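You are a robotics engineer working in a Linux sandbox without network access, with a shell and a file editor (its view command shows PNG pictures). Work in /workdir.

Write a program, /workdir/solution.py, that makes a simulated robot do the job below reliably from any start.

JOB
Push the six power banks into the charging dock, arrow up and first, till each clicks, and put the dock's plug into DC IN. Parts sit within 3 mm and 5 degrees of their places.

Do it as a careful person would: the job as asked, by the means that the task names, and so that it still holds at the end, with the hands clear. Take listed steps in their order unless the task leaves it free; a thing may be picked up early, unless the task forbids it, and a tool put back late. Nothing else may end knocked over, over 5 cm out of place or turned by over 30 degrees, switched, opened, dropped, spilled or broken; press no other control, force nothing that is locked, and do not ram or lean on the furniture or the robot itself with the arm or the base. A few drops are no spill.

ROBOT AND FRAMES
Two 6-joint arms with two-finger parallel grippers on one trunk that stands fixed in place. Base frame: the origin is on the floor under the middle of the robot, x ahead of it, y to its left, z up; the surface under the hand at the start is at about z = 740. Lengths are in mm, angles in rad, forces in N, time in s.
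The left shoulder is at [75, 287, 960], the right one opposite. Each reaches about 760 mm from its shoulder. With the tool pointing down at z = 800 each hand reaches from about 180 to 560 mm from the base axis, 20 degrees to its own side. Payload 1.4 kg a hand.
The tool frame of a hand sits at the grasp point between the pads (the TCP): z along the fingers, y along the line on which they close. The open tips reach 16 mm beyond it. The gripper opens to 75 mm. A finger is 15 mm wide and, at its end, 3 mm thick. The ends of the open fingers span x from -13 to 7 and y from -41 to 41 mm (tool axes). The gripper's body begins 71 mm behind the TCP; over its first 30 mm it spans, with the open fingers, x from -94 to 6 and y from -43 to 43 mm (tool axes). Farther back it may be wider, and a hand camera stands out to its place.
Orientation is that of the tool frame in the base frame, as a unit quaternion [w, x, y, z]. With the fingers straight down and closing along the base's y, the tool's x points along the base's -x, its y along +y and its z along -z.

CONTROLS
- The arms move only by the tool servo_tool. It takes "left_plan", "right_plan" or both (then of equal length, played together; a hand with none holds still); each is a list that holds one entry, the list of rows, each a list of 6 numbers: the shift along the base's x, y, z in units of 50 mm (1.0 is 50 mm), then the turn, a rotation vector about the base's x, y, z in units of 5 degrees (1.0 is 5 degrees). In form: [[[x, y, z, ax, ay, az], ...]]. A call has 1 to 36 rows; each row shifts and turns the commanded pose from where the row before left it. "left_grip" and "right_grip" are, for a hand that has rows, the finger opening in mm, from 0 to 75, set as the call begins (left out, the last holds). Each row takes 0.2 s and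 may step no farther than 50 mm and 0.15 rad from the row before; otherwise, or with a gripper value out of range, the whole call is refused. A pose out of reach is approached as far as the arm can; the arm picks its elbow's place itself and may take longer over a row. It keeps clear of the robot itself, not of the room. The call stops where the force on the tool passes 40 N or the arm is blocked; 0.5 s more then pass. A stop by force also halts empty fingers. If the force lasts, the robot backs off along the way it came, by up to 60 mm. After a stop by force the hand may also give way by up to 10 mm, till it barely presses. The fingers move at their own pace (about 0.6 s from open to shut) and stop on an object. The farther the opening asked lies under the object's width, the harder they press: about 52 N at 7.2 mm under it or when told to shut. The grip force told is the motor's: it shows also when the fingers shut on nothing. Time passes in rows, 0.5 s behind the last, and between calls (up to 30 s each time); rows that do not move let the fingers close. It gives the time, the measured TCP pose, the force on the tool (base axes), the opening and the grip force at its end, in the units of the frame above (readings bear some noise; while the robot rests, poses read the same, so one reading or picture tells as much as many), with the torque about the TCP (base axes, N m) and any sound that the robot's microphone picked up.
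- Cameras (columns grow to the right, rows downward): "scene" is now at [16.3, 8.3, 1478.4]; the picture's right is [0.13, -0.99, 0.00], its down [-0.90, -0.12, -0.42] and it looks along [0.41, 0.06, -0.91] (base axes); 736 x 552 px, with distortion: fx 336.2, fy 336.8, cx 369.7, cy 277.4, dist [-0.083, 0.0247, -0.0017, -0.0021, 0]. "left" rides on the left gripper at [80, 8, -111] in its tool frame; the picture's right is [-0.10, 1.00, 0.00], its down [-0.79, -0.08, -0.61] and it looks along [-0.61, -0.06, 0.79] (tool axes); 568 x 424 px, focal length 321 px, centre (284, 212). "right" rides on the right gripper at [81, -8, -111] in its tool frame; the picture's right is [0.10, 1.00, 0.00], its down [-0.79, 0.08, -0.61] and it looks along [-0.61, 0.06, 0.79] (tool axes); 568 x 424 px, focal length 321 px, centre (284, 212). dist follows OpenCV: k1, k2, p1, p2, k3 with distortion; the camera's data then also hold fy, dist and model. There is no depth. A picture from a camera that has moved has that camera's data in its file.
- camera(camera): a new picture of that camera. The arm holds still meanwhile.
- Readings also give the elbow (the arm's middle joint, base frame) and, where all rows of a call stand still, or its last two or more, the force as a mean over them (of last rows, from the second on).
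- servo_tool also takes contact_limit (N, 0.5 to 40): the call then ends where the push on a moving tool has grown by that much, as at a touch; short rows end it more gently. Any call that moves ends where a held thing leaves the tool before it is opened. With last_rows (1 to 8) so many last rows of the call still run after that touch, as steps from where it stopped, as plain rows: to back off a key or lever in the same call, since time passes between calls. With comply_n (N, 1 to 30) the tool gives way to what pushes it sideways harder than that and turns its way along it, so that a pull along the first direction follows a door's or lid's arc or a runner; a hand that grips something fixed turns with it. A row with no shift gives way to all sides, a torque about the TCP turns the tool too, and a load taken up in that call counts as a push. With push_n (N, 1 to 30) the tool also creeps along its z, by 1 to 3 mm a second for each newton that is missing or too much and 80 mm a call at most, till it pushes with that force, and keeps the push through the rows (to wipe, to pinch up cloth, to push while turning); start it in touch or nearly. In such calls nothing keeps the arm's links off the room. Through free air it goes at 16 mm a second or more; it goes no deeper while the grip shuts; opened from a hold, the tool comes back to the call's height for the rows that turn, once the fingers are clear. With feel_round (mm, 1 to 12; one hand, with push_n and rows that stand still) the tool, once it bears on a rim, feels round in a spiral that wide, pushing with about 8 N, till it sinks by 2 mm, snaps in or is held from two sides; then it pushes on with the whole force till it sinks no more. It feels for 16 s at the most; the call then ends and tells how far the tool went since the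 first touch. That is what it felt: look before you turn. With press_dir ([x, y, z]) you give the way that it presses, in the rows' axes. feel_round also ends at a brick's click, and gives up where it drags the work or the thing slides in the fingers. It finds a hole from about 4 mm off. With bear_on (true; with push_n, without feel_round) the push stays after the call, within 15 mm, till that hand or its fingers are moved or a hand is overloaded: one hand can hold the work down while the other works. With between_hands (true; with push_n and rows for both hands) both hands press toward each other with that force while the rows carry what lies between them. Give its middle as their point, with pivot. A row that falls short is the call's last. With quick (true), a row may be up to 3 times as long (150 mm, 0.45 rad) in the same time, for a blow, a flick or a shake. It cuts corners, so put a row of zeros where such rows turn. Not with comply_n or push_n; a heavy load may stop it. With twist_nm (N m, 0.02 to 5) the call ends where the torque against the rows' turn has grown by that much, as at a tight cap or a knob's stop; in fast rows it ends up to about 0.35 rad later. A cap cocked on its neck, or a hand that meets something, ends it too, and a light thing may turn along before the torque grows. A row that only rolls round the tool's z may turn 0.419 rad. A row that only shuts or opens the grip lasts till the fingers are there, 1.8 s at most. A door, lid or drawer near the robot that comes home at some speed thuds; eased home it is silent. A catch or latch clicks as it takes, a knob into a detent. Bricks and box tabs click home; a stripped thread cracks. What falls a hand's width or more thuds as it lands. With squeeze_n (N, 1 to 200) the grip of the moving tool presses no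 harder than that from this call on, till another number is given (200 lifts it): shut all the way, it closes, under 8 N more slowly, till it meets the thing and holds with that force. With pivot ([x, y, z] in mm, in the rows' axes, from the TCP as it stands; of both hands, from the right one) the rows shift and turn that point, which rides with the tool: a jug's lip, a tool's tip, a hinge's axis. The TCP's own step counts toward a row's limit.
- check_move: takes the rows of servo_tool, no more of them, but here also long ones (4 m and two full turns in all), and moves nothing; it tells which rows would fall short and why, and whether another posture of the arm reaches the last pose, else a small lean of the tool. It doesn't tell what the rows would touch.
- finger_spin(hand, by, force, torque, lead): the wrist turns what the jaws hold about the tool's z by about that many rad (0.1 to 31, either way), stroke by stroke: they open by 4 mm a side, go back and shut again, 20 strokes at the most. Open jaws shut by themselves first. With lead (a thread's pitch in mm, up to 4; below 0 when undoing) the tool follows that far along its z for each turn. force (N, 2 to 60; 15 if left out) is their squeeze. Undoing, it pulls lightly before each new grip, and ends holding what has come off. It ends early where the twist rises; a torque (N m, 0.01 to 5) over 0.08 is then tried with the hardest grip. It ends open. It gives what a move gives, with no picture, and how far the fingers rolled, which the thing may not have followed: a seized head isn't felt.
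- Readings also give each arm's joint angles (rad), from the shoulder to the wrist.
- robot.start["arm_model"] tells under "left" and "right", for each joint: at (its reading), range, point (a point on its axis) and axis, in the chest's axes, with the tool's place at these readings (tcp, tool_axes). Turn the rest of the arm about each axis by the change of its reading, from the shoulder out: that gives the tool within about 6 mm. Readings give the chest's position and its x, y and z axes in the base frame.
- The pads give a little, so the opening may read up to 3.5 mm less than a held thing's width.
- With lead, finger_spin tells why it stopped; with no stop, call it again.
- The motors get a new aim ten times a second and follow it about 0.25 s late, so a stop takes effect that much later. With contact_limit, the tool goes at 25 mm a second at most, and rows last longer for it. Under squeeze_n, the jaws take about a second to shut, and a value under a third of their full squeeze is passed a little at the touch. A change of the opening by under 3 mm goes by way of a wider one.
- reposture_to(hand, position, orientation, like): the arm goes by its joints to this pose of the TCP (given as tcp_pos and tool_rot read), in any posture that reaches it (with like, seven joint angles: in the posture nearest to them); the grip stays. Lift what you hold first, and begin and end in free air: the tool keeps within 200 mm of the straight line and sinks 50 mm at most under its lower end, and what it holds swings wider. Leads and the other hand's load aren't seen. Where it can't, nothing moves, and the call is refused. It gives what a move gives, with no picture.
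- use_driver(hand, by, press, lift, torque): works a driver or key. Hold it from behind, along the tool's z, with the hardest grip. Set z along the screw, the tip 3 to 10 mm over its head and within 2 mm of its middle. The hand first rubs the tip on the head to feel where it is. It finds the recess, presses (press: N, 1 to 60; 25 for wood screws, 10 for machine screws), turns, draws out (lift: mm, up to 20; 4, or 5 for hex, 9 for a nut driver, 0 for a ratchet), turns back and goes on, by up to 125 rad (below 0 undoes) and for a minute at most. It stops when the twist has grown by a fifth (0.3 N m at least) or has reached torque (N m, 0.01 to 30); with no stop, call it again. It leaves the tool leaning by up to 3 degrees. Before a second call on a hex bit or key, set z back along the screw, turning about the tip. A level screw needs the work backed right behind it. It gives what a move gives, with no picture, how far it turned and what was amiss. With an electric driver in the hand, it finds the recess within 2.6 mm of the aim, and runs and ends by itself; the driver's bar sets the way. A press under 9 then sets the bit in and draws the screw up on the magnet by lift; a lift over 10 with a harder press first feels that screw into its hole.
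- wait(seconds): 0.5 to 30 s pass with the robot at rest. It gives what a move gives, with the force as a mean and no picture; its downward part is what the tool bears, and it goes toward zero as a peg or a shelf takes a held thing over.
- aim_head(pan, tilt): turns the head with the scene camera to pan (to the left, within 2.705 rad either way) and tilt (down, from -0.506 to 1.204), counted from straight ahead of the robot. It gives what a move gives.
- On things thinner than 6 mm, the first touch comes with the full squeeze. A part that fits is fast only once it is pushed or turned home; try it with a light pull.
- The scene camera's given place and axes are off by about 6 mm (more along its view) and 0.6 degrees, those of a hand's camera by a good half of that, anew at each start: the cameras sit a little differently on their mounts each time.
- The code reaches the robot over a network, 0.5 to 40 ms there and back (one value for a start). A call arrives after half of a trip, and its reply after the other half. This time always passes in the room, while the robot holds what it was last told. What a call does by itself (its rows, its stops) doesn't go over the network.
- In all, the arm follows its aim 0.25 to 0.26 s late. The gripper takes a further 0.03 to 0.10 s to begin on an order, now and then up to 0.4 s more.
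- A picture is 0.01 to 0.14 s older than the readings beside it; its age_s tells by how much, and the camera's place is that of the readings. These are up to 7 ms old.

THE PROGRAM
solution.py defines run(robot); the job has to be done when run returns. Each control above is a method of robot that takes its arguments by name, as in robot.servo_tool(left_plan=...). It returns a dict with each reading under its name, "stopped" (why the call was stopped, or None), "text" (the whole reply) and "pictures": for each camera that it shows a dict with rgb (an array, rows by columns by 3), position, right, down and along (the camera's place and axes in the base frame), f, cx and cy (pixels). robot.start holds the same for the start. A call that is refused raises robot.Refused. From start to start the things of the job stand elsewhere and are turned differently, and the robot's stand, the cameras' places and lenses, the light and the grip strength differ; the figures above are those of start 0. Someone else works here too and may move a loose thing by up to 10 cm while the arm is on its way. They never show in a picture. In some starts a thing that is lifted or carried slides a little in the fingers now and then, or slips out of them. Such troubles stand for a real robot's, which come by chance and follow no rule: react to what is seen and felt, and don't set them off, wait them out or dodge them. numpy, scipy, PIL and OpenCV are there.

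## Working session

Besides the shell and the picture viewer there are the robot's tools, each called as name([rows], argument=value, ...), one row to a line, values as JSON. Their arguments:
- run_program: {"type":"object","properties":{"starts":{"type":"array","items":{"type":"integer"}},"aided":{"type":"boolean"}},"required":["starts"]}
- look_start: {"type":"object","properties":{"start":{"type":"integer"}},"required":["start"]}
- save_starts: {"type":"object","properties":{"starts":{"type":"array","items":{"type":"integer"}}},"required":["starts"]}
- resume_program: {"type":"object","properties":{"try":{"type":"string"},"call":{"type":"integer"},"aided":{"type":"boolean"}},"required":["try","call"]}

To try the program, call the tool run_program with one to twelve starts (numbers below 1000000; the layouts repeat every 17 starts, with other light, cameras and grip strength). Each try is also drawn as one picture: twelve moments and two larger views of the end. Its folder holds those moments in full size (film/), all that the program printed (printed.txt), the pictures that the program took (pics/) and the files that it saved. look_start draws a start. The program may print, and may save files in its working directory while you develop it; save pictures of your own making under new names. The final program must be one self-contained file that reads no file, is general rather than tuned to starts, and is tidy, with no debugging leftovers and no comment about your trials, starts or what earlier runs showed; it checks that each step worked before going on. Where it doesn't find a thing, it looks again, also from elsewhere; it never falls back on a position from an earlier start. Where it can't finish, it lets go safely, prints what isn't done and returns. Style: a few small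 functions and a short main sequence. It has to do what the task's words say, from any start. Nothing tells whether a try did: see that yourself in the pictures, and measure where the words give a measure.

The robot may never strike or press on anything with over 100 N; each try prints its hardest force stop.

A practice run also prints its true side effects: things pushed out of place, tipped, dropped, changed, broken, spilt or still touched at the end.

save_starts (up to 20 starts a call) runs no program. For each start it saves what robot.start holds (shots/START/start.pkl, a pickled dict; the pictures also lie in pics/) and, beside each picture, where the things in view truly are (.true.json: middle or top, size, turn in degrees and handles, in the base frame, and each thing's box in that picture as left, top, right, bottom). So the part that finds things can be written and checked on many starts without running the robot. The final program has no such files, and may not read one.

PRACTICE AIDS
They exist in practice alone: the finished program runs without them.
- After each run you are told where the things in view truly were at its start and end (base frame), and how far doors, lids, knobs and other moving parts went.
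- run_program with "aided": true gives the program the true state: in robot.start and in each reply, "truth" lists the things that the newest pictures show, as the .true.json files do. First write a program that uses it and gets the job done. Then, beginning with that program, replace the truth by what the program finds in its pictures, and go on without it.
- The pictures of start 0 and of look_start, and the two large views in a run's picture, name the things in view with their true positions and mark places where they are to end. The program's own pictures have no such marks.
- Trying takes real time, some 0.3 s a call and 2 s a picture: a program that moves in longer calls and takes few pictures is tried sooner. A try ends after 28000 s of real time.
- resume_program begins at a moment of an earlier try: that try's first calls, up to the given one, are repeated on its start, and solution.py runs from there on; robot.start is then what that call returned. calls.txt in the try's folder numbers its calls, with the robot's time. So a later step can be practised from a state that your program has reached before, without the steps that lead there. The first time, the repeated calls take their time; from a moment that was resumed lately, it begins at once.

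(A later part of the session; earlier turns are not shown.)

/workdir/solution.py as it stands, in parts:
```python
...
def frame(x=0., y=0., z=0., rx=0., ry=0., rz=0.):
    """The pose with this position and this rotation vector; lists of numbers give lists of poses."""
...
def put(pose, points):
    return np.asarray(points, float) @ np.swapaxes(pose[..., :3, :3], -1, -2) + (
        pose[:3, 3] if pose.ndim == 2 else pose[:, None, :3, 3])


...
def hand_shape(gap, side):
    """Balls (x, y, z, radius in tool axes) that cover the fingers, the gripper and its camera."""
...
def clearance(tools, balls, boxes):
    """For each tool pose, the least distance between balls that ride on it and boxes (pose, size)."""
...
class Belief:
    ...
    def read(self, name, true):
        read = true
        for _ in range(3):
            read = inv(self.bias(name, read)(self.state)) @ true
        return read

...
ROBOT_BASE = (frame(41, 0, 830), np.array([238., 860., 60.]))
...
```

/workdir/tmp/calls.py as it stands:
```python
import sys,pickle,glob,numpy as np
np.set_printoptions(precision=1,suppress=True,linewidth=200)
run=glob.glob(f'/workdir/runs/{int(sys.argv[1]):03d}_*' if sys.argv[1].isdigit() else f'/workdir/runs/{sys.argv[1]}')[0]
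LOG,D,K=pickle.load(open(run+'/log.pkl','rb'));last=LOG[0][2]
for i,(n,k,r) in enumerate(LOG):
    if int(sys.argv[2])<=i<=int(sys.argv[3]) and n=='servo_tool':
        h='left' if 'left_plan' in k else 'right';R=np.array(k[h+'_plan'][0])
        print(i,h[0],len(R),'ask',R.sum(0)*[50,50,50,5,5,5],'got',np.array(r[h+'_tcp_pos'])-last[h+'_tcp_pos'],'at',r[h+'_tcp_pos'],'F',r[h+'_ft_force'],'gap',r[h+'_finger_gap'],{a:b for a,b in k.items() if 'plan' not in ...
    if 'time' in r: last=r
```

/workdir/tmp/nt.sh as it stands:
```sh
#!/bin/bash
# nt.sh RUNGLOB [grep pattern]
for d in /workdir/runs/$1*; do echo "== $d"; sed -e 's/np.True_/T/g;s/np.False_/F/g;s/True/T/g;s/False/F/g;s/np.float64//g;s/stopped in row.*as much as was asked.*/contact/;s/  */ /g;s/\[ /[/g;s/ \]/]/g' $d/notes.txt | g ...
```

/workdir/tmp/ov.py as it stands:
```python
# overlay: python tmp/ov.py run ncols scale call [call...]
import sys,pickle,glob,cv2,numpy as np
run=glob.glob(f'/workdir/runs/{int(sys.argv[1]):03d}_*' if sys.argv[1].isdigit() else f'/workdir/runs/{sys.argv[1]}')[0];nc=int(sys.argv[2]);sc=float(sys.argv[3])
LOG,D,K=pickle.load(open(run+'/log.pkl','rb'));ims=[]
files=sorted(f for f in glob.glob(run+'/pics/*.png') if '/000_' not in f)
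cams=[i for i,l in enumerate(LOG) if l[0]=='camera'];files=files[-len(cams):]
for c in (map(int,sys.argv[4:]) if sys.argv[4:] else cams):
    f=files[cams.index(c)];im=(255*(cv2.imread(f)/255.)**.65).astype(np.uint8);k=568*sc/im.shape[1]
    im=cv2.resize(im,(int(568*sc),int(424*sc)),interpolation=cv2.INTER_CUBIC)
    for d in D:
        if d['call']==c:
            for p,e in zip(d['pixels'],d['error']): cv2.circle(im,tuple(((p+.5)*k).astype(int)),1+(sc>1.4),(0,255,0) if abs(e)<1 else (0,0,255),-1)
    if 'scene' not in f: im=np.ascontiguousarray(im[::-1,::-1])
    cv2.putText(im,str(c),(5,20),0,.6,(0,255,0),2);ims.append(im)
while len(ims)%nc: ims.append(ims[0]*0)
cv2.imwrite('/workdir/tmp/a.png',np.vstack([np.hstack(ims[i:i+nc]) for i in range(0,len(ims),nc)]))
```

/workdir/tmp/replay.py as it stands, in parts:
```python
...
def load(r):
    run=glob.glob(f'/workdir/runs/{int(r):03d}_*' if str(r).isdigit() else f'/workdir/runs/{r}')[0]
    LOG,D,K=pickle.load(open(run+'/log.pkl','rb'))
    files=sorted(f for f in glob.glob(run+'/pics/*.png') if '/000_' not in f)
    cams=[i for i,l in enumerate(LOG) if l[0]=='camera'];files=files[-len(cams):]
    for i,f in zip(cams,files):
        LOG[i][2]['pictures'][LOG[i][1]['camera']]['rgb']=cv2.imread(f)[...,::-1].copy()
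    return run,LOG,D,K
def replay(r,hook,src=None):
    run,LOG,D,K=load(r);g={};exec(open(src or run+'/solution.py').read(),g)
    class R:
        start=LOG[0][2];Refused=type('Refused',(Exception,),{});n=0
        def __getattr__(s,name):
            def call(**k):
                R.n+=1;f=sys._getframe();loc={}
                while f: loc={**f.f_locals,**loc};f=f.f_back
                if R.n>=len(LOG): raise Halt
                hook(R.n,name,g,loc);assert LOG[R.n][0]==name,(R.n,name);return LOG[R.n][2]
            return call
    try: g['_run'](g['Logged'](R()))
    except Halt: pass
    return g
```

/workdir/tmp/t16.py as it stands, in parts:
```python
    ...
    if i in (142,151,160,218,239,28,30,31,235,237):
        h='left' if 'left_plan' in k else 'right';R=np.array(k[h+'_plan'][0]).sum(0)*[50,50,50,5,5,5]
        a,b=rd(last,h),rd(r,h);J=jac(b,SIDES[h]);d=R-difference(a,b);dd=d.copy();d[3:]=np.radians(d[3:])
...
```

View /workdir/runs/017_start18/film.png

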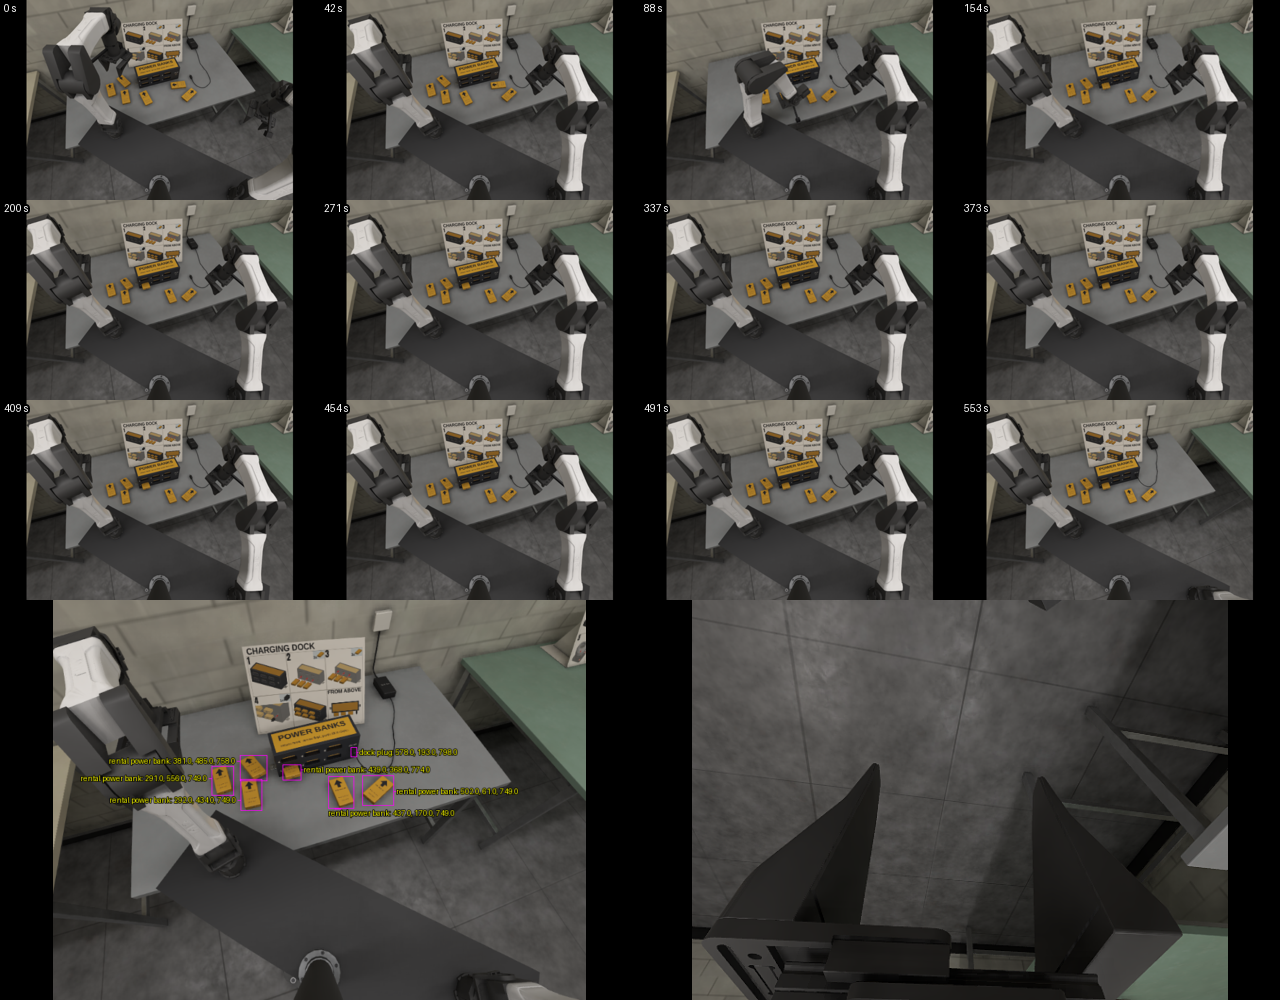

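```bash
cd /workdir && python tmp/ov.py 017_start18 3 1.2 81 35 9 && python tmp/calls.py 017_start18 72 78 | cut -c1-220
```

```text
Traceback (most recent call last):
  File "/workdir/tmp/ov.py", line 8, in <module>
    f=files[cams.index(c)];im=(255*(cv2.imread(f)/255.)**.65).astype(np.uint8);k=568*sc/im.shape[1]
            ~~~~~~~~~~^^^
ValueError: 9 is not in list
```

View /workdir/tmp/a.png

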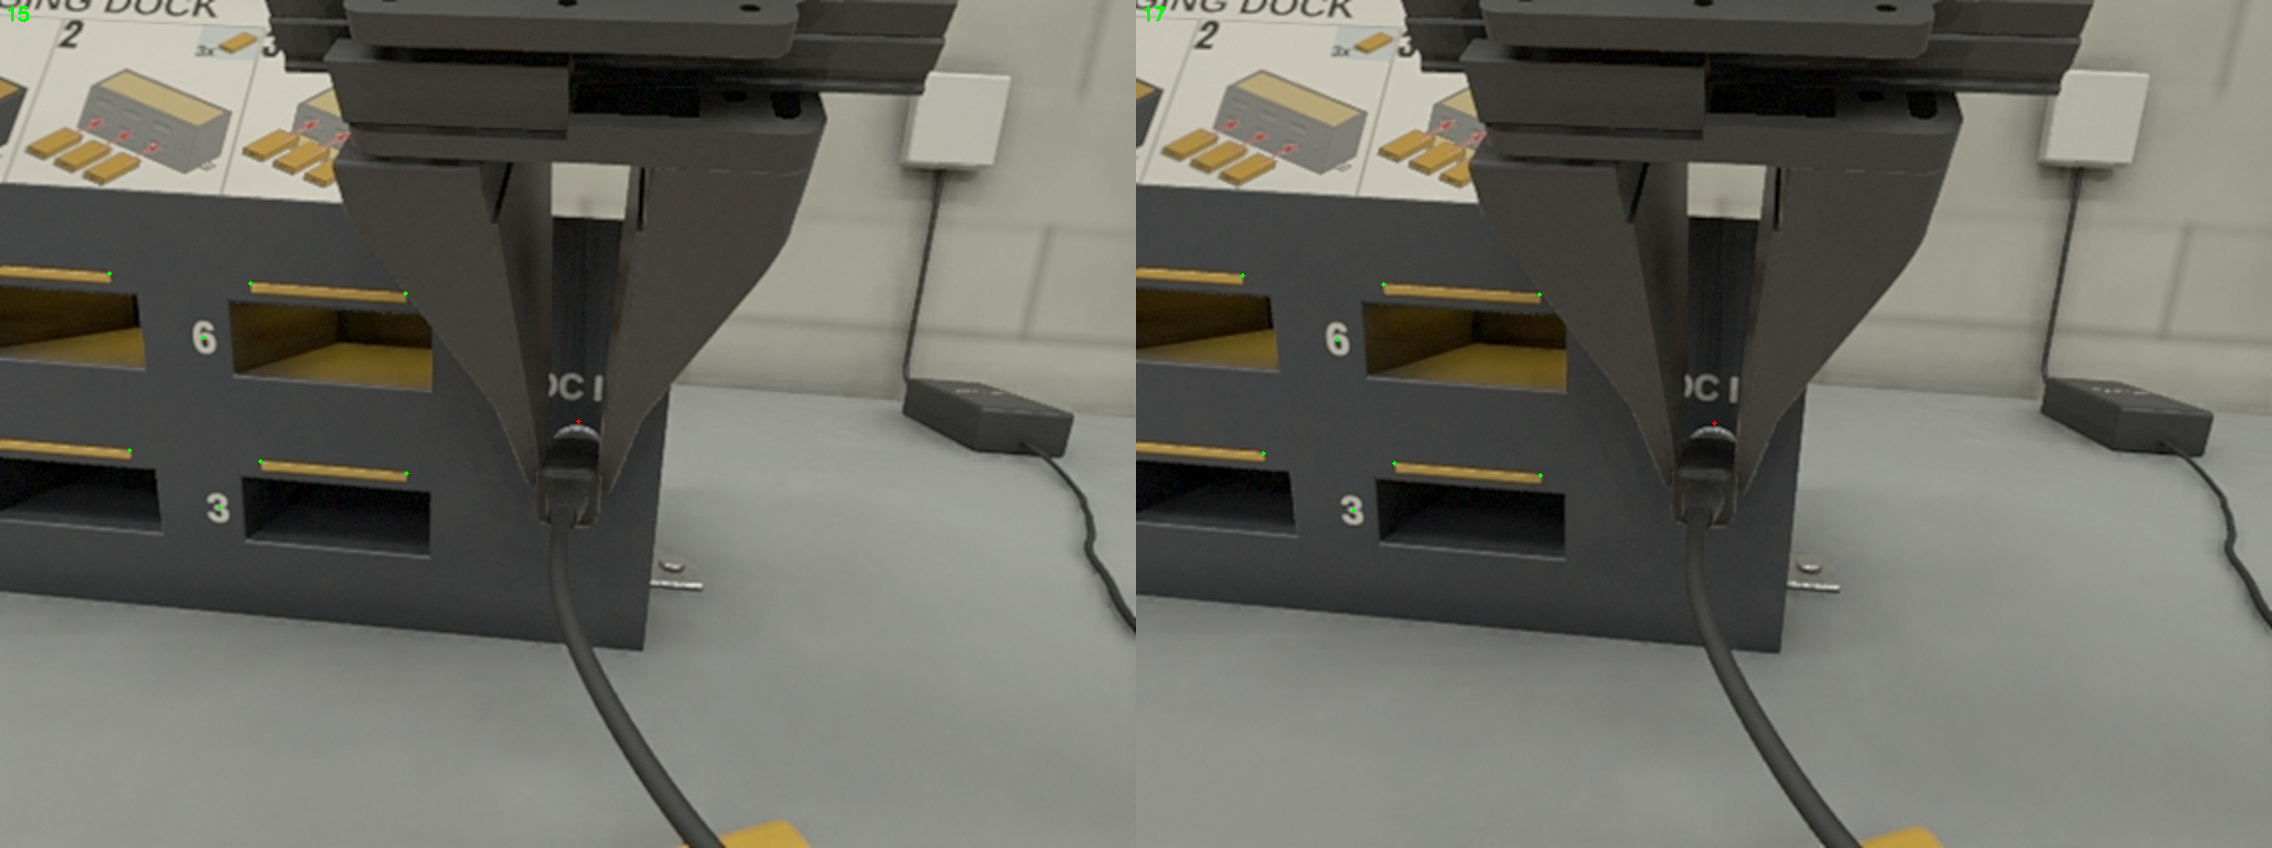

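```bash
cd /workdir && head -17 runs/017_start18/calls.txt | tr '\n' ';'; python tmp/ov.py 017_start18 3 1.1 81 35 10 12 14 16 && python tmp/calls.py 017_start18 72 78 | cut -c1-220
```

```text
1 2.9 s servo_tool;2 6.1 s servo_tool;3 6.1 s camera;4 10.8 s servo_tool;5 10.8 s camera;6 15.2 s servo_tool;7 15.2 s camera;8 20.7 s servo_tool;9 25.6 s servo_tool;10 25.6 s camera;11 27.4 s servo_tool;12 27.4 s camera;13 29.3 s servo_tool;14 29.3 s camera;15 31.1 s servo_tool;16 31.1 s camera;17 34.1 s servo_tool;72 l 6 ask [  0.   -1.3 -23.5  -0.3   0.1   0.1] got [ -0.3  -1.3 -23.3] at [389.3, 505.4, 758.4] F [-1.8, -0.4, 1.9] gap 69.9 {'contact_limit': 14}  t 131.5
73 l 4 ask [ 0.  0.  0. -0.  0. -0.] got [ 0.2 -0.2  0.1] at [389.5, 505.2, 758.5] F [-1.0, 0.4, 1.4] gap 51.6 {'left_grip': 0.0}  t 133.0
74 l 5 ask [ 0.   0.  28.2  0.  -0.   0. ] got [-1.7 -1.  24.6] at [387.8, 504.2, 783.1] F [0.3, 0.6, -3.1] gap 51.6 {}  t 134.5
76 l 27 ask [  35.3 -262.9   -1.3    0.2    0.4  -25.2] got [-30.1 -65.   21.7] at [357.7, 439.2, 804.8] F [-1.6, -0.4, 1.1] gap 0.1 {} stopped in row 9 (left hand): the held thing left the tool; the comman t 140.8
77 l 5 ask [ 0.   0.  25.2  0.  -0.   0. ] got [-0.6  0.7 23.6] at [357.1, 439.9, 828.4] F [0.2, -0.7, -1.6] gap 0.1 {}  t 142.3
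78 l 10 ask [-184.7   74.6  193.1  -22.7   23.7   -5.7] got [-184.1   74.8  195.2] at [173.0, 514.7, 1023.6] F [-0.7, -2.1, -1.9] gap 75.1 {'left_grip': 75.0}  t 145.1
```

View /workdir/tmp/a.png

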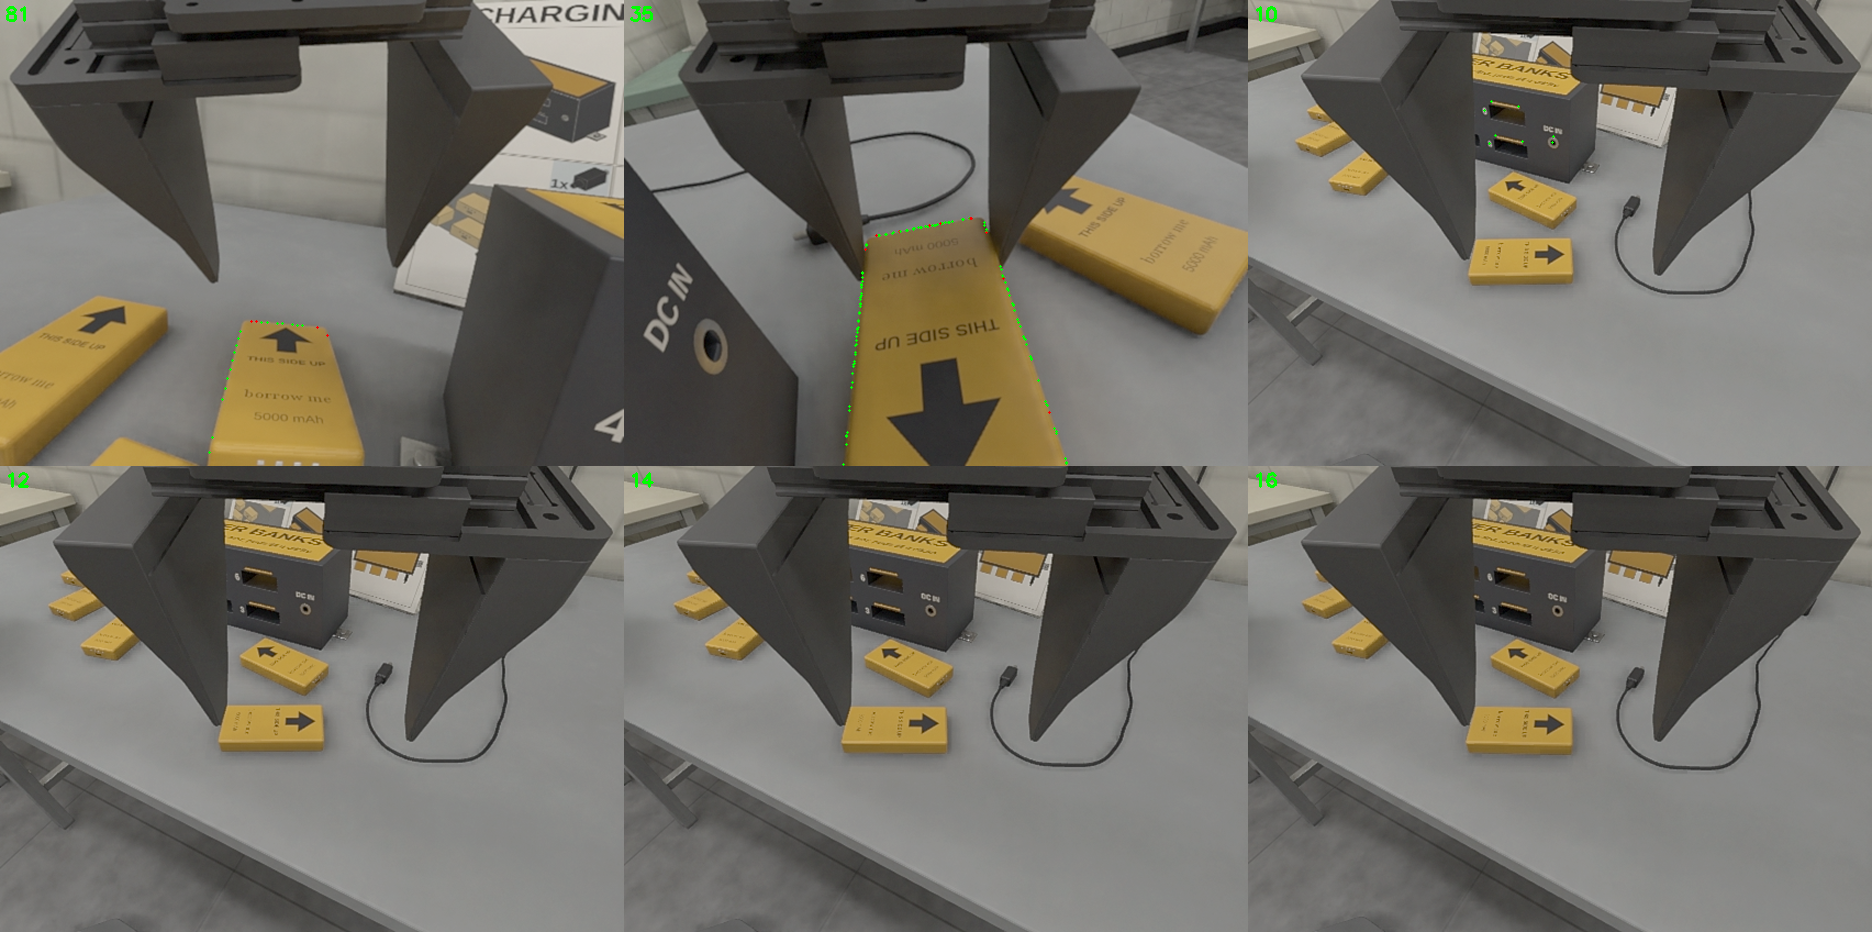

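```bash
cd /workdir && tmp/nt.sh 017_start20 'PLAN|SETBACK|HEARD|STOP' 150 | head -22;  tmp/nt.sh 017_start20 . 150 | awk '/PLAN slot 3/{c++} c==1' | head -48 | cut -c1-120
```

```text
== /workdir/runs/017_start20
[16] PLAN slot 1 left 5.96 [331.83 72.99 5.88] grasp [10. 0. 2.59 0. -31.5 0.] [331.26 73.94 746.64 -0. 0. -49.84]
[28] STOP contact
[33] PLAN slot 1 left 9.10 [332.97 77.91 -48.92] grasp [-20. 0. 2.77 0. -35. 0.] F
[67] SETBACK advance the power bank can't be lined up with slot 1
[76] PLAN slot 1 left 8.96 [327.33 37.24 53.34] grasp [-10. 0. 2.93 0. -38.5 0.] F
[94] PLAN slot 1 left 7.95 [405.47 0.53 1.12] grasp [-35. 0. 3.04 0. -42. 0.] F
[103] HEARD snap
[108] PLAN slot 2 right 9.10 [323.42 -91.19 57.39] grasp [-20. 0. 2.77 0. -35. 0.] F
[126] STOP contact
[127] STOP contact
[139] PLAN slot 2 left 7.95 [414.69 -78.63 1.55] grasp [-35. 0. 3.04 0. -42. 0.] F
[148] HEARD snap
[153] PLAN slot 3 left 9.10 [332.24 -241.37 -82.93] grasp [-20. 0. 2.77 0. -35. 0.] F
[187] SETBACK advance the power bank can't be lined up with slot 3
[196] PLAN slot 3 left 9.10 [327.72 -167.97 -49.22] grasp [-20. 0. 2.77 0. -35. 0.] F
[230] SETBACK advance the power bank can't be lined up with slot 3
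[239] PLAN slot 3 left 9.10 [328.65 -168.71 -49.17] grasp [-20. 0. 2.77 0. -35. 0.] F
[273] SETBACK advance the power bank can't be lined up with slot 3
[282] PLAN slot 3 left 9.10 [328.31 -169.89 -49.89] grasp [-20. 0. 2.77 0. -35. 0.] F
[316] SETBACK advance the power bank can't be lined up with slot 3
[325] PLAN slot 3 left 9.10 [328.42 -170.03 -49.48] grasp [-20. 0. 2.77 0. -35. 0.] F
[153] PLAN slot 3 left 9.10 [332.24 -241.37 -82.93] grasp [-20. 0. 2.77 0. -35. 0.] F
[155] lying 0.71 [0.77 -0.43 -0.41 0. -0.02 -0.28]
[157] lying 0.93 [0.64 -0.11 0.5 -0.03 -0.06 0.21]
[159] down [-0.23 -0.02 -0.91 0.25 -0.15 0.01]
[160] gap 51.40
[162] held 0.74 0 [1.16 0.34 -0.04 0.12 0.13 -0.04]
[164] held 0.76 0 [-0.77 -0.75 -0.49 -0.12 -0.07 -0.05]
[164] align T [-18.69 -35.87 0.92 0.31 0.13 -16.65]
[165] slide (-14, -4) [-18.76 -35.93 1.18 0.37 0.02 -16.6] [1.0, 0.4, -0.4]
[166] slide (-14, -4) [-18.85 -36.1 1.38 0.32 0.01 -16.58] [0.7, -0.3, -1.3]
[167] slide (-14, -4) [-18.92 -36.24 1.44 0.28 0.01 -16.57] [-0.1, -1.0, -0.3]
[168] slide (-14, -4) [-18.97 -36.26 1.57 0.25 0. -16.56] [-0.2, 0.3, -0.7]
[169] slide (-14, -4) [-19.02 -36.35 1.67 0.23 0. -16.55] [-0.2, 0.5, -0.9]
[170] held 0.76 0 [0.08 -0.1 -0.13 -0.23 0.1 -0.03]
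[170] align T [-18.72 -35.75 0.63 0.24 0.18 -16.66]
[171] slide (-14, -4) [-18.8 -35.96 0.85 0.18 0.17 -16.64] [-0.4, -1.1, -1.2]
[172] slide (-14, -4) [-18.86 -36.12 0.92 0.14 0.16 -16.62] [0.0, -0.2, -0.6]
[173] slide (-14, -4) [-18.91 -36.25 1.06 0.1 0.16 -16.61] [0.0, 0.1, -1.0]
[174] slide (-14, -4) [-18.95 -36.36 1.17 0.07 0.15 -16.6] [0.1, 0.1, -1.1]
[175] slide (-14, -4) [-18.98 -36.44 1.27 0.05 0.15 -16.59] [0.0, 0.3, -0.7]
[176] held 0.75 0 [-0.01 0.08 -0.05 0.16 -0.03 0.02]
[176] align T [-18.67 -35.68 0.25 0.49 0.11 -16.72]
[177] slide (-14, -4) [-18.74 -35.77 0.4 0.42 0.11 -16.68] [0.4, 0.0, -1.3]
[178] slide (-14, -4) [-18.9 -35.92 0.59 0.37 0.11 -16.66] [1.2, 1.2, -0.3]
[179] slide (-14, -4) [-18.94 -36.04 0.75 0.32 0.1 -16.63] [0.1, 1.0, -1.3]
[180] slide (-14, -4) [-18.98 -36.14 0.87 0.29 0.1 -16.62] [-0.4, 0.2, -0.6]
[181] slide (-14, -4) [-19.01 -36.21 0.97 0.26 0.1 -16.6] [-0.4, 1.1, -1.1]
[182] held 0.77 0 [0.06 -0.06 0.08 -0.04 0.04 -0.04]
[182] align T [-18.87 -35.65 0.12 0.47 0.17 -16.75]
[183] slide (-14, -4) [-18.91 -35.84 0.35 0.4 0.17 -16.71] [-0.7, -0.6, -1.1]
[184] slide (-14, -4) [-18.95 -35.98 0.44 0.35 0.17 -16.69] [-0.1, 0.2, -0.9]
[185] slide (-14, -4) [-18.97 -36.1 0.59 0.31 0.16 -16.67] [0.7, 0.2, -0.9]
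[186] slide (-14, -4) [-18.99 -36.2 0.71 0.27 0.16 -16.66] [-0.6, 0.9, -0.8]
[187] slide (-14, -4) [-19.01 -36.27 0.81 0.25 0.16 -16.64] [0.4, 0.5, -0.6]
[187] SETBACK advance the power bank can't be lined up with slot 3
[189] held 0.85 0 [0.21 0.44 0.06 0.27 -0.06 0.03]
[196] survey {'power bank': 4, 'plug': 1} [[328, -168, -49], [431, 158, -3], [459, 268, -8], [238, 208, 16], [425, -346,
```

```bash
cd /workdir && tmp/nt.sh 017_start22 'PLAN|SETBACK|HEARD|STOP' 150 | awk '!s[$2$3$4$5]++' | head -30
```

```text
== /workdir/runs/017_start22
[16] PLAN slot 1 left 1.46 [418.74 56.68 18.31] grasp [-40. 0. 7.8 -7.7 -38.44 2.69] [306.84 -116.88 749.06 -0.01 0. -50.78]
[67] HEARD snap
[72] PLAN slot 2 left 4.58 [403.91 187.84 -1.2] grasp [0. 0. 3.04 0. -42. 0.] F
[81] SETBACK advance there is no free way
[124] PLAN slot 3 left 0.25 [269.07 -8.44 7.32] grasp [-10. 0. 0.78 16.47 -0. 179.24] [310. -13.34 750.01 -0.01 0.05 48.89]
[164] PLAN slot 4 right 6.43 [213.54 -130.43 100.93] grasp [-40. 0. 7.46 7.8 -31.45 -2.2] F
[187] PLAN slot 5 left 6 [268.75 -8.67 7.15] grasp [-10. 0. 0.78 16.47 -0. 179.24] [310.21 21.38 750.03 -0. 0.05 48.8]
[227] PLAN slot 6 left 6 [268.34 -8.68 7.04] grasp [-10. 0. 0.78 16.47 -0. 179.24] [310.21 21.38 750.03 -0. 0.05 48.8]
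[267] PLAN DC IN right 12.17 [403.56 -389.82 -4.77] grasp [-6. 0. 5.28 0. -38.5 0.] F
```

```bash
cd /workdir && python - <<'E'
import pickle,numpy as np
np.set_printoptions(precision=2,suppress=True,linewidth=200)
LOG,D,K=pickle.load(open('/workdir/runs/017_start20/log.pkl','rb'))
for h in ('left','right'): print([j['range'] for j in LOG[0][2]['arm_model'][h]['joints']] if 'joints' in LOG[0][2]['arm_model'][h] else LOG[0][2]['arm_model'][h])
for i in (45,50,160,163,165,186):
    r=LOG[i][2]
    if 'text' in r and 'left_tcp_pos' in r: print(i,r['left_tcp_pos'],r['left_joint angles'],r['left_elbow'],r['text'].split('head pan')[1][20:400])
E
tmp/nt.sh 017_start20 . 150 | sed -n '14,28p;60,75p' | cut -c1-120
```

```text
{'at': [0.78767, 0.355, 0.0, 1.2528, 1.53013, 1.57254, 0.78453], 'range': [[-2.58309, 3.01942], [-1.53589, 2.05949], [0.0, 0.0], [0.03491, 3.05433], [-1.53589, 1.53589], [0.03491, 3.10669], [-2.05949, 2.05949]], 'point': [[60.0, 300.0, -40.9], [74.1, 285.8, 0.0], [74.1, 285.8, 0.0], [138.8, 220.8, 247.5], [313.1, 45.7, 298.4], [341.2, 17.5, 224.6], [313.5, 45.4, 189.1]], 'axis': [[0.0, 0.0, -1.0], [0.7088, 0.7054, 0.0], [0.0, 0.0, 0.0], [0.7088, 0.7054, 0.0], [0.7088, 0.7054, 0.0], [0.7054, -0.7088, 0.0037], [-0.0038, 0.0014, 1.0]], 'slides': [False, False, False, False, False, False, False], 'tcp': [270.0, 45.4, 57.9], 'tool_axes': [[-1.0, 0.0033, -0.0038], [0.0033, 1.0, -0.0014], [0.0038, -0.0014, -1.0]]}
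{'at': [0.19408, 0.12287, 0.0, 1.54287, 1.48091, 1.56853, 0.19268], 'range': [[-2.58309, 3.01942], [-1.53589, 2.05949], [0.0, 0.0], [0.03491, 3.05433], [-1.53589, 1.53589], [0.03491, 3.10669], [-2.05949, 2.05949]], 'point': [[60.0, -300.0, -40.9], [79.6, -296.1, 0.0], [79.6, -296.1, 0.0], [111.4, -289.9, 262.0], [356.3, -241.8, 298.5], [394.7, -234.2, 224.3], [355.7, -241.8, 189.2]], 'axis': [[0.0, 0.0, 1.0], [-0.1928, 0.9812, 0.0], [0.0, 0.0, 0.0], [-0.1928, 0.9812, 0.0], [-0.1928, 0.9812, 0.0], [-0.9812, -0.1928, 0.005], [-0.0054, 0.0012, -1.0]], 'slides': [False, False, False, False, False, False, False], 'tcp': [311.0, -241.7, 58.4], 'tool_axes': [[-1.0, -0.0013, 0.0054], [-0.0013, 1.0, 0.0012], [-0.0054, 0.0012, -1.0]]}
45 [316.5, 4.0, 790.6] [0.997, 0.48, 0.0, 2.108, 0.129, 2.075, 0.728] [134.5, 182.0, 1195.0] 38]
160 [316.3, -224.5, 767.4] [1.087, 1.066, 0.0, 1.141, 0.342, 1.374, -0.368] [177.1, 78.0, 1086.0] 38]
163 [311.1, -176.7, 796.6] [1.183, 0.939, 0.0, 1.248, 0.522, 2.065, 0.742] [150.2, 83.6, 1116.0] 38]
165 [311.1, -176.6, 796.5] [1.183, 0.939, 0.0, 1.248, 0.522, 2.065, 0.742] [150.2, 83.6, 1116.0] 38]
186 [311.0, -176.4, 796.1] [1.183, 0.941, 0.0, 1.25, 0.522, 2.065, 0.742] [150.2, 83.6, 1116.0] 38]
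[35] lying 0.92 [2.25 -2.02 -0.25 -0. -0.02 -0.75]
[37] lying 0.90 [0.06 -0.38 0.31 -0. 0.03 0.02]
[39] down [-2.52 -1.24 -0.01 0.02 -0.18 0.36]
[40] gap 51.60
[42] held 0.75 0 [-2.28 0.14 -1.22 -0.17 0.49 0.7]
[44] held 0.66 0 [0.39 -0.69 -0.02 -0.14 0.01 0.05]
[44] align T [-15.4 1.16 -0.56 0.41 0.1 -5.45]
[45] slide (-14, -4) [-15.1 0.74 -0.5 0.37 0.08 -5.46] [0.9, 0.6, 0.2]
[46] slide (-14, -4) [-15.1 0.49 -0.37 0.34 0.07 -5.48] [-0.4, 0.5, -1.0]
[47] slide (-14, -4) [-15.34 0.77 -0.62 0. 0.21 -4.85] [-1.0, 2.4, -0.5]
[48] slide (-14, -4) [-15.24 0.51 -0.54 -0.02 0.2 -4.85] [-1.0, 2.9, -0.7]
[49] slide (-14, -4) [-13.61 0.08 0.21 0.24 -0.13 -2.58] [-1.1, 2.9, 0.1]
[50] held 0.64 0 [-0.32 0.16 0.04 -0.12 -0.02 -0.]
[50] align T [-12.76 1.53 -0.2 0.33 -0.28 -2.37]
[51] slide (-14, -4) [-12.84 1.23 0.04 0.29 -0.26 -2.4] [0.1, 2.6, -0.4]
[89] align T [-5.05 0.55 1.34 0. -0.02 0.03]
[90] slide (16,) [14.83 0.66 -0.31 0.32 0.03 0.06] [-1.7, 3.8, -0.4]
[91] slide ((46.0),) [42.39 1.16 -1.39 0.64 0.59 -0.3] [-4.5, 2.7, -1.2]
[94] PLAN slot 1 left 7.95 [405.47 0.53 1.12] grasp [-35. 0. 3.04 0. -42. 0.] F
[96] fitted 0.57 41.13 [-3.87 0.44 -1.48 0.01 -1.51 -0.29]
[98] fitted 0.58 40.52 [-4.48 0.38 -1.37 -0.04 -1.31 -0.18]
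[100] down [-1.09 -0.88 -0.22 -0.25 0.23 0.05]
[101] gap 51.70
[102] slide (62.0,) [60.21 0.59 -0.8 0.04 0.16 -0.12] [-1.0, 1.9, -0.8]
[103] HEARD snap
[103] press 9 [67.12 -1.37 -0.97 -0.27 0.52 -0.63] [1.1, 5.9, 1.8]
[108] survey {'power bank': 5, 'plug': 1} [[331, -242, -82], [323, -91, 57], [459, 266, -12], [430, 155, -5], [238, 206,
[108] PLAN slot 2 right 9.10 [323.42 -91.19 57.39] grasp [-20. 0. 2.77 0. -35. 0.] F
[110] lying 0.89 [1.15 -1.4 -0.31 -0. -0.02 1.22]
[112] lying 0.94 [0.28 0.39 0.49 -0.03 0.1 -0.06]
[114] down [-3.14 -1.13 -0.37 -0.07 -0.11 0.02]
```

```bash
cd /workdir && cat > tmp/t20.py <<'E'
import sys;sys.path.insert(0,'/workdir/tmp');from replay import *
run,LOG,D,K=load('017_start20');g={};exec(open(run+'/solution.py').read(),g);globals().update({k:v for k,v in g.items() if not k.startswith('__')})
for i in (44,45,46,47,48,49,51,163,165):
    r=LOG[i][2]
    if 'left_tcp_pos' not in r: continue
    w,x,y,z=r['left_tool_rot'];read=frame(*r['left_tcp_pos'],*Rotation.from_quat([x,y,z,w]).as_rotvec(degrees=True))
    print(i,put(read,[86,8,-123]),clearance(read[None],hand_shape(52,1),[ROBOT_BASE]),r['left_joint angles'][5], np.array(LOG[i][1]['left_plan'][0]).sum(0)*[50,50,50,5,5,5])
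E
python tmp/t20.py; tmp/nt.sh 017_start22 . 150 | awk '/PLAN slot 2/{c++} c>=1' | head -22 | cut -c1-150
```

```text
[72] PLAN slot 2 left 4.58 [403.91 187.84 -1.2] grasp [0. 0. 3.04 0. -42. 0.] F
[74] lying 0.54 [5.28 0.59 -0.15 0.02 0. -0.35]
[76] lying 0.81 [-1.33 -0.57 0.16 0.06 -0.01 0.05]
[78] down [0.29 -0.45 -0.85 0.18 -0.1 0.12]
[79] gap 51.80
[81] held 0.79 0 [-0.57 0.54 -0.25 0.56 0.22 -0.02]
[81] SETBACK advance there is no free way
[83] held 0.76 0 [-0.36 -0.63 -0.18 -0.17 -0.18 -0.06]
[90] survey {'power bank': 5, 'plug': 1} [[311, -120, -52], [231, -325, -117], [236, 171, -26], [269, -9, 7], [213, -131, 100], [405, -390, -5]]
[90] PLAN slot 2 left 4.50 [310.67 -120.01 -51.82] grasp [0. 0. 3.04 0. -42. 0.] F
[92] lying 0.56 [1.23 0.15 0.02 -0.01 0.01 0.79]
[94] lying 0.92 [-0.01 -0.15 0.26 -0.02 0.02 0.02]
[96] down [0.39 -0.38 0.04 0.17 0.16 -0.04]
[97] gap 51.40
[99] held 0.84 0 [0.31 0.25 1.37 -0.12 -0.25 0.32]
[101] held 0.69 0 [0.35 0.11 -0.16 0.13 0.11 -0.15]
[101] align T [-13.07 -0.19 1.64 0.17 -0.16 0.14]
[102] slide (-14, -4) [-3.92 -1.32 2.29 0.06 -0.22 0.1] [-1.4, 2.4, 0.1]
[103] slide (-14, -4) [-4.9 1.86 -0.52 0.33 0.06 -0.05] [-1.2, 2.6, -1.7]
[104] slide (-14, -4) [-3.53 0.06 1.07 -0.17 0.28 0.24] [-2.4, 3.1, -0.1]
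[105] held 0.67 0 [0.08 0.12 0.31 0.25 -0.01 0.04]
[105] align T [-4.52 -0.76 1.16 0.08 0.39 0.01]Traceback (most recent call last):
  File "/workdir/tmp/t20.py", line 4, in <module>
    r=LOG[i][2]
      ~~~^^^
IndexError: list index out of range
```

```bash
cd /workdir && sed -i "s/if not k.startswith('__')}/if not k.startswith('__') and k not in ('LOG','run')}/" tmp/t20.py && python tmp/t20.py; cat tmp/t14.py
```

```text
45 [175.96  29.26 837.51] [-5.04] 2.075 [10.77 -8.66  1.63 -0.59 -0.2   5.37]
46 [175.96  29.26 837.51] [-5.04] 2.075 [10.48 -8.26  1.59 -0.55 -0.19  5.38]
47 [175.52  27.69 837.54] [-5.48] 2.075 [10.49 -8.02  1.47 -0.51 -0.18  5.39]
48 [175.62  27.59 837.54] [-5.38] 2.075 [10.79 -7.53  1.58 -0.16 -0.31  4.78]
49 [175.77  18.41 837.14] [-5.23] 2.101 [10.7  -7.28  1.51 -0.13 -0.31  4.78]
51 [175.87  18.41 837.24] [-5.13] 2.101 [ 8.6  -4.8   1.55 -0.4   0.24  2.34]
163 [ 177.86 -125.74  843.91] [-3.14] 2.065 [-3.51 56.17  2.72 -2.47 -0.88 83.91]
165 [ 177.72 -125.8   843.6 ] [-3.28] 2.065 [11.03 12.99 -0.18 -0.76 -0.21 16.37]
import sys,glob,pickle,time
exec("".join(open(f).read() for f in sorted(glob.glob('/workdir/src/[a-c]_*.py'))))
np.set_printoptions(precision=0,suppress=True,linewidth=200)
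L=pickle.load(open('tmp/lay.pkl','rb'))
class R: start={f'{n}_{k}':v for n in SIDES for k,v in dict(tool_rot=[0,0,1,0],tcp_pos=[200,0,1000],finger_gap=75).items()}
def desc(p):
    g=p.grasp.taking@frame(*PAD);z=g[:3,2];return f"{p.hand.name[0]}{p.score:.0f}/a{g[0,3]:.0f}t{np.degrees(np.arctan2(abs(z[0]),-z[2])):.0f}"+('r' if abs(z[1])>.05 else '')+('B' if g[1,1]<0 else '')
for k in (map(int,sys.argv[1:]) if sys.argv[1:] else L):
    l=L[k];t=Table();t.belief.first_dock=l['D'];hands=[Hand(R,n,t) for n in SIDES];t0=time.time()
    t.things=[Thing(BANK,b) for b in l['B']]+[Thing(PLUG,l['plug']@frame(-5))];out=[]
    for s in SOCKETS:
        try:
            while True:
                p=choose(hands,s);t.replace(p.thing)
                if p.spot is None: break
                out.append('('+desc(p)+'>'+str(twist(inv(l['D'])@p.spot)[[0,1,5]]).replace(' ','').replace('.',',')+')');t.things.append(Thing(s.part,p.spot))
            full=p.hand.slack((t.entering(s,s.part.depth)@p.grasp.holding)[None],s.part.size[1]+10,t.boxes())[0]>2
            out.append(desc(p)+('' if full else '+'));t.things.append(Thing(s.part,t.entering(s,s.part.depth),s))
        except Setback as e: out.append('FAIL')
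    print(k,f'{time.time()-t0:.0f}s',' '.join(out),flush=True)
```

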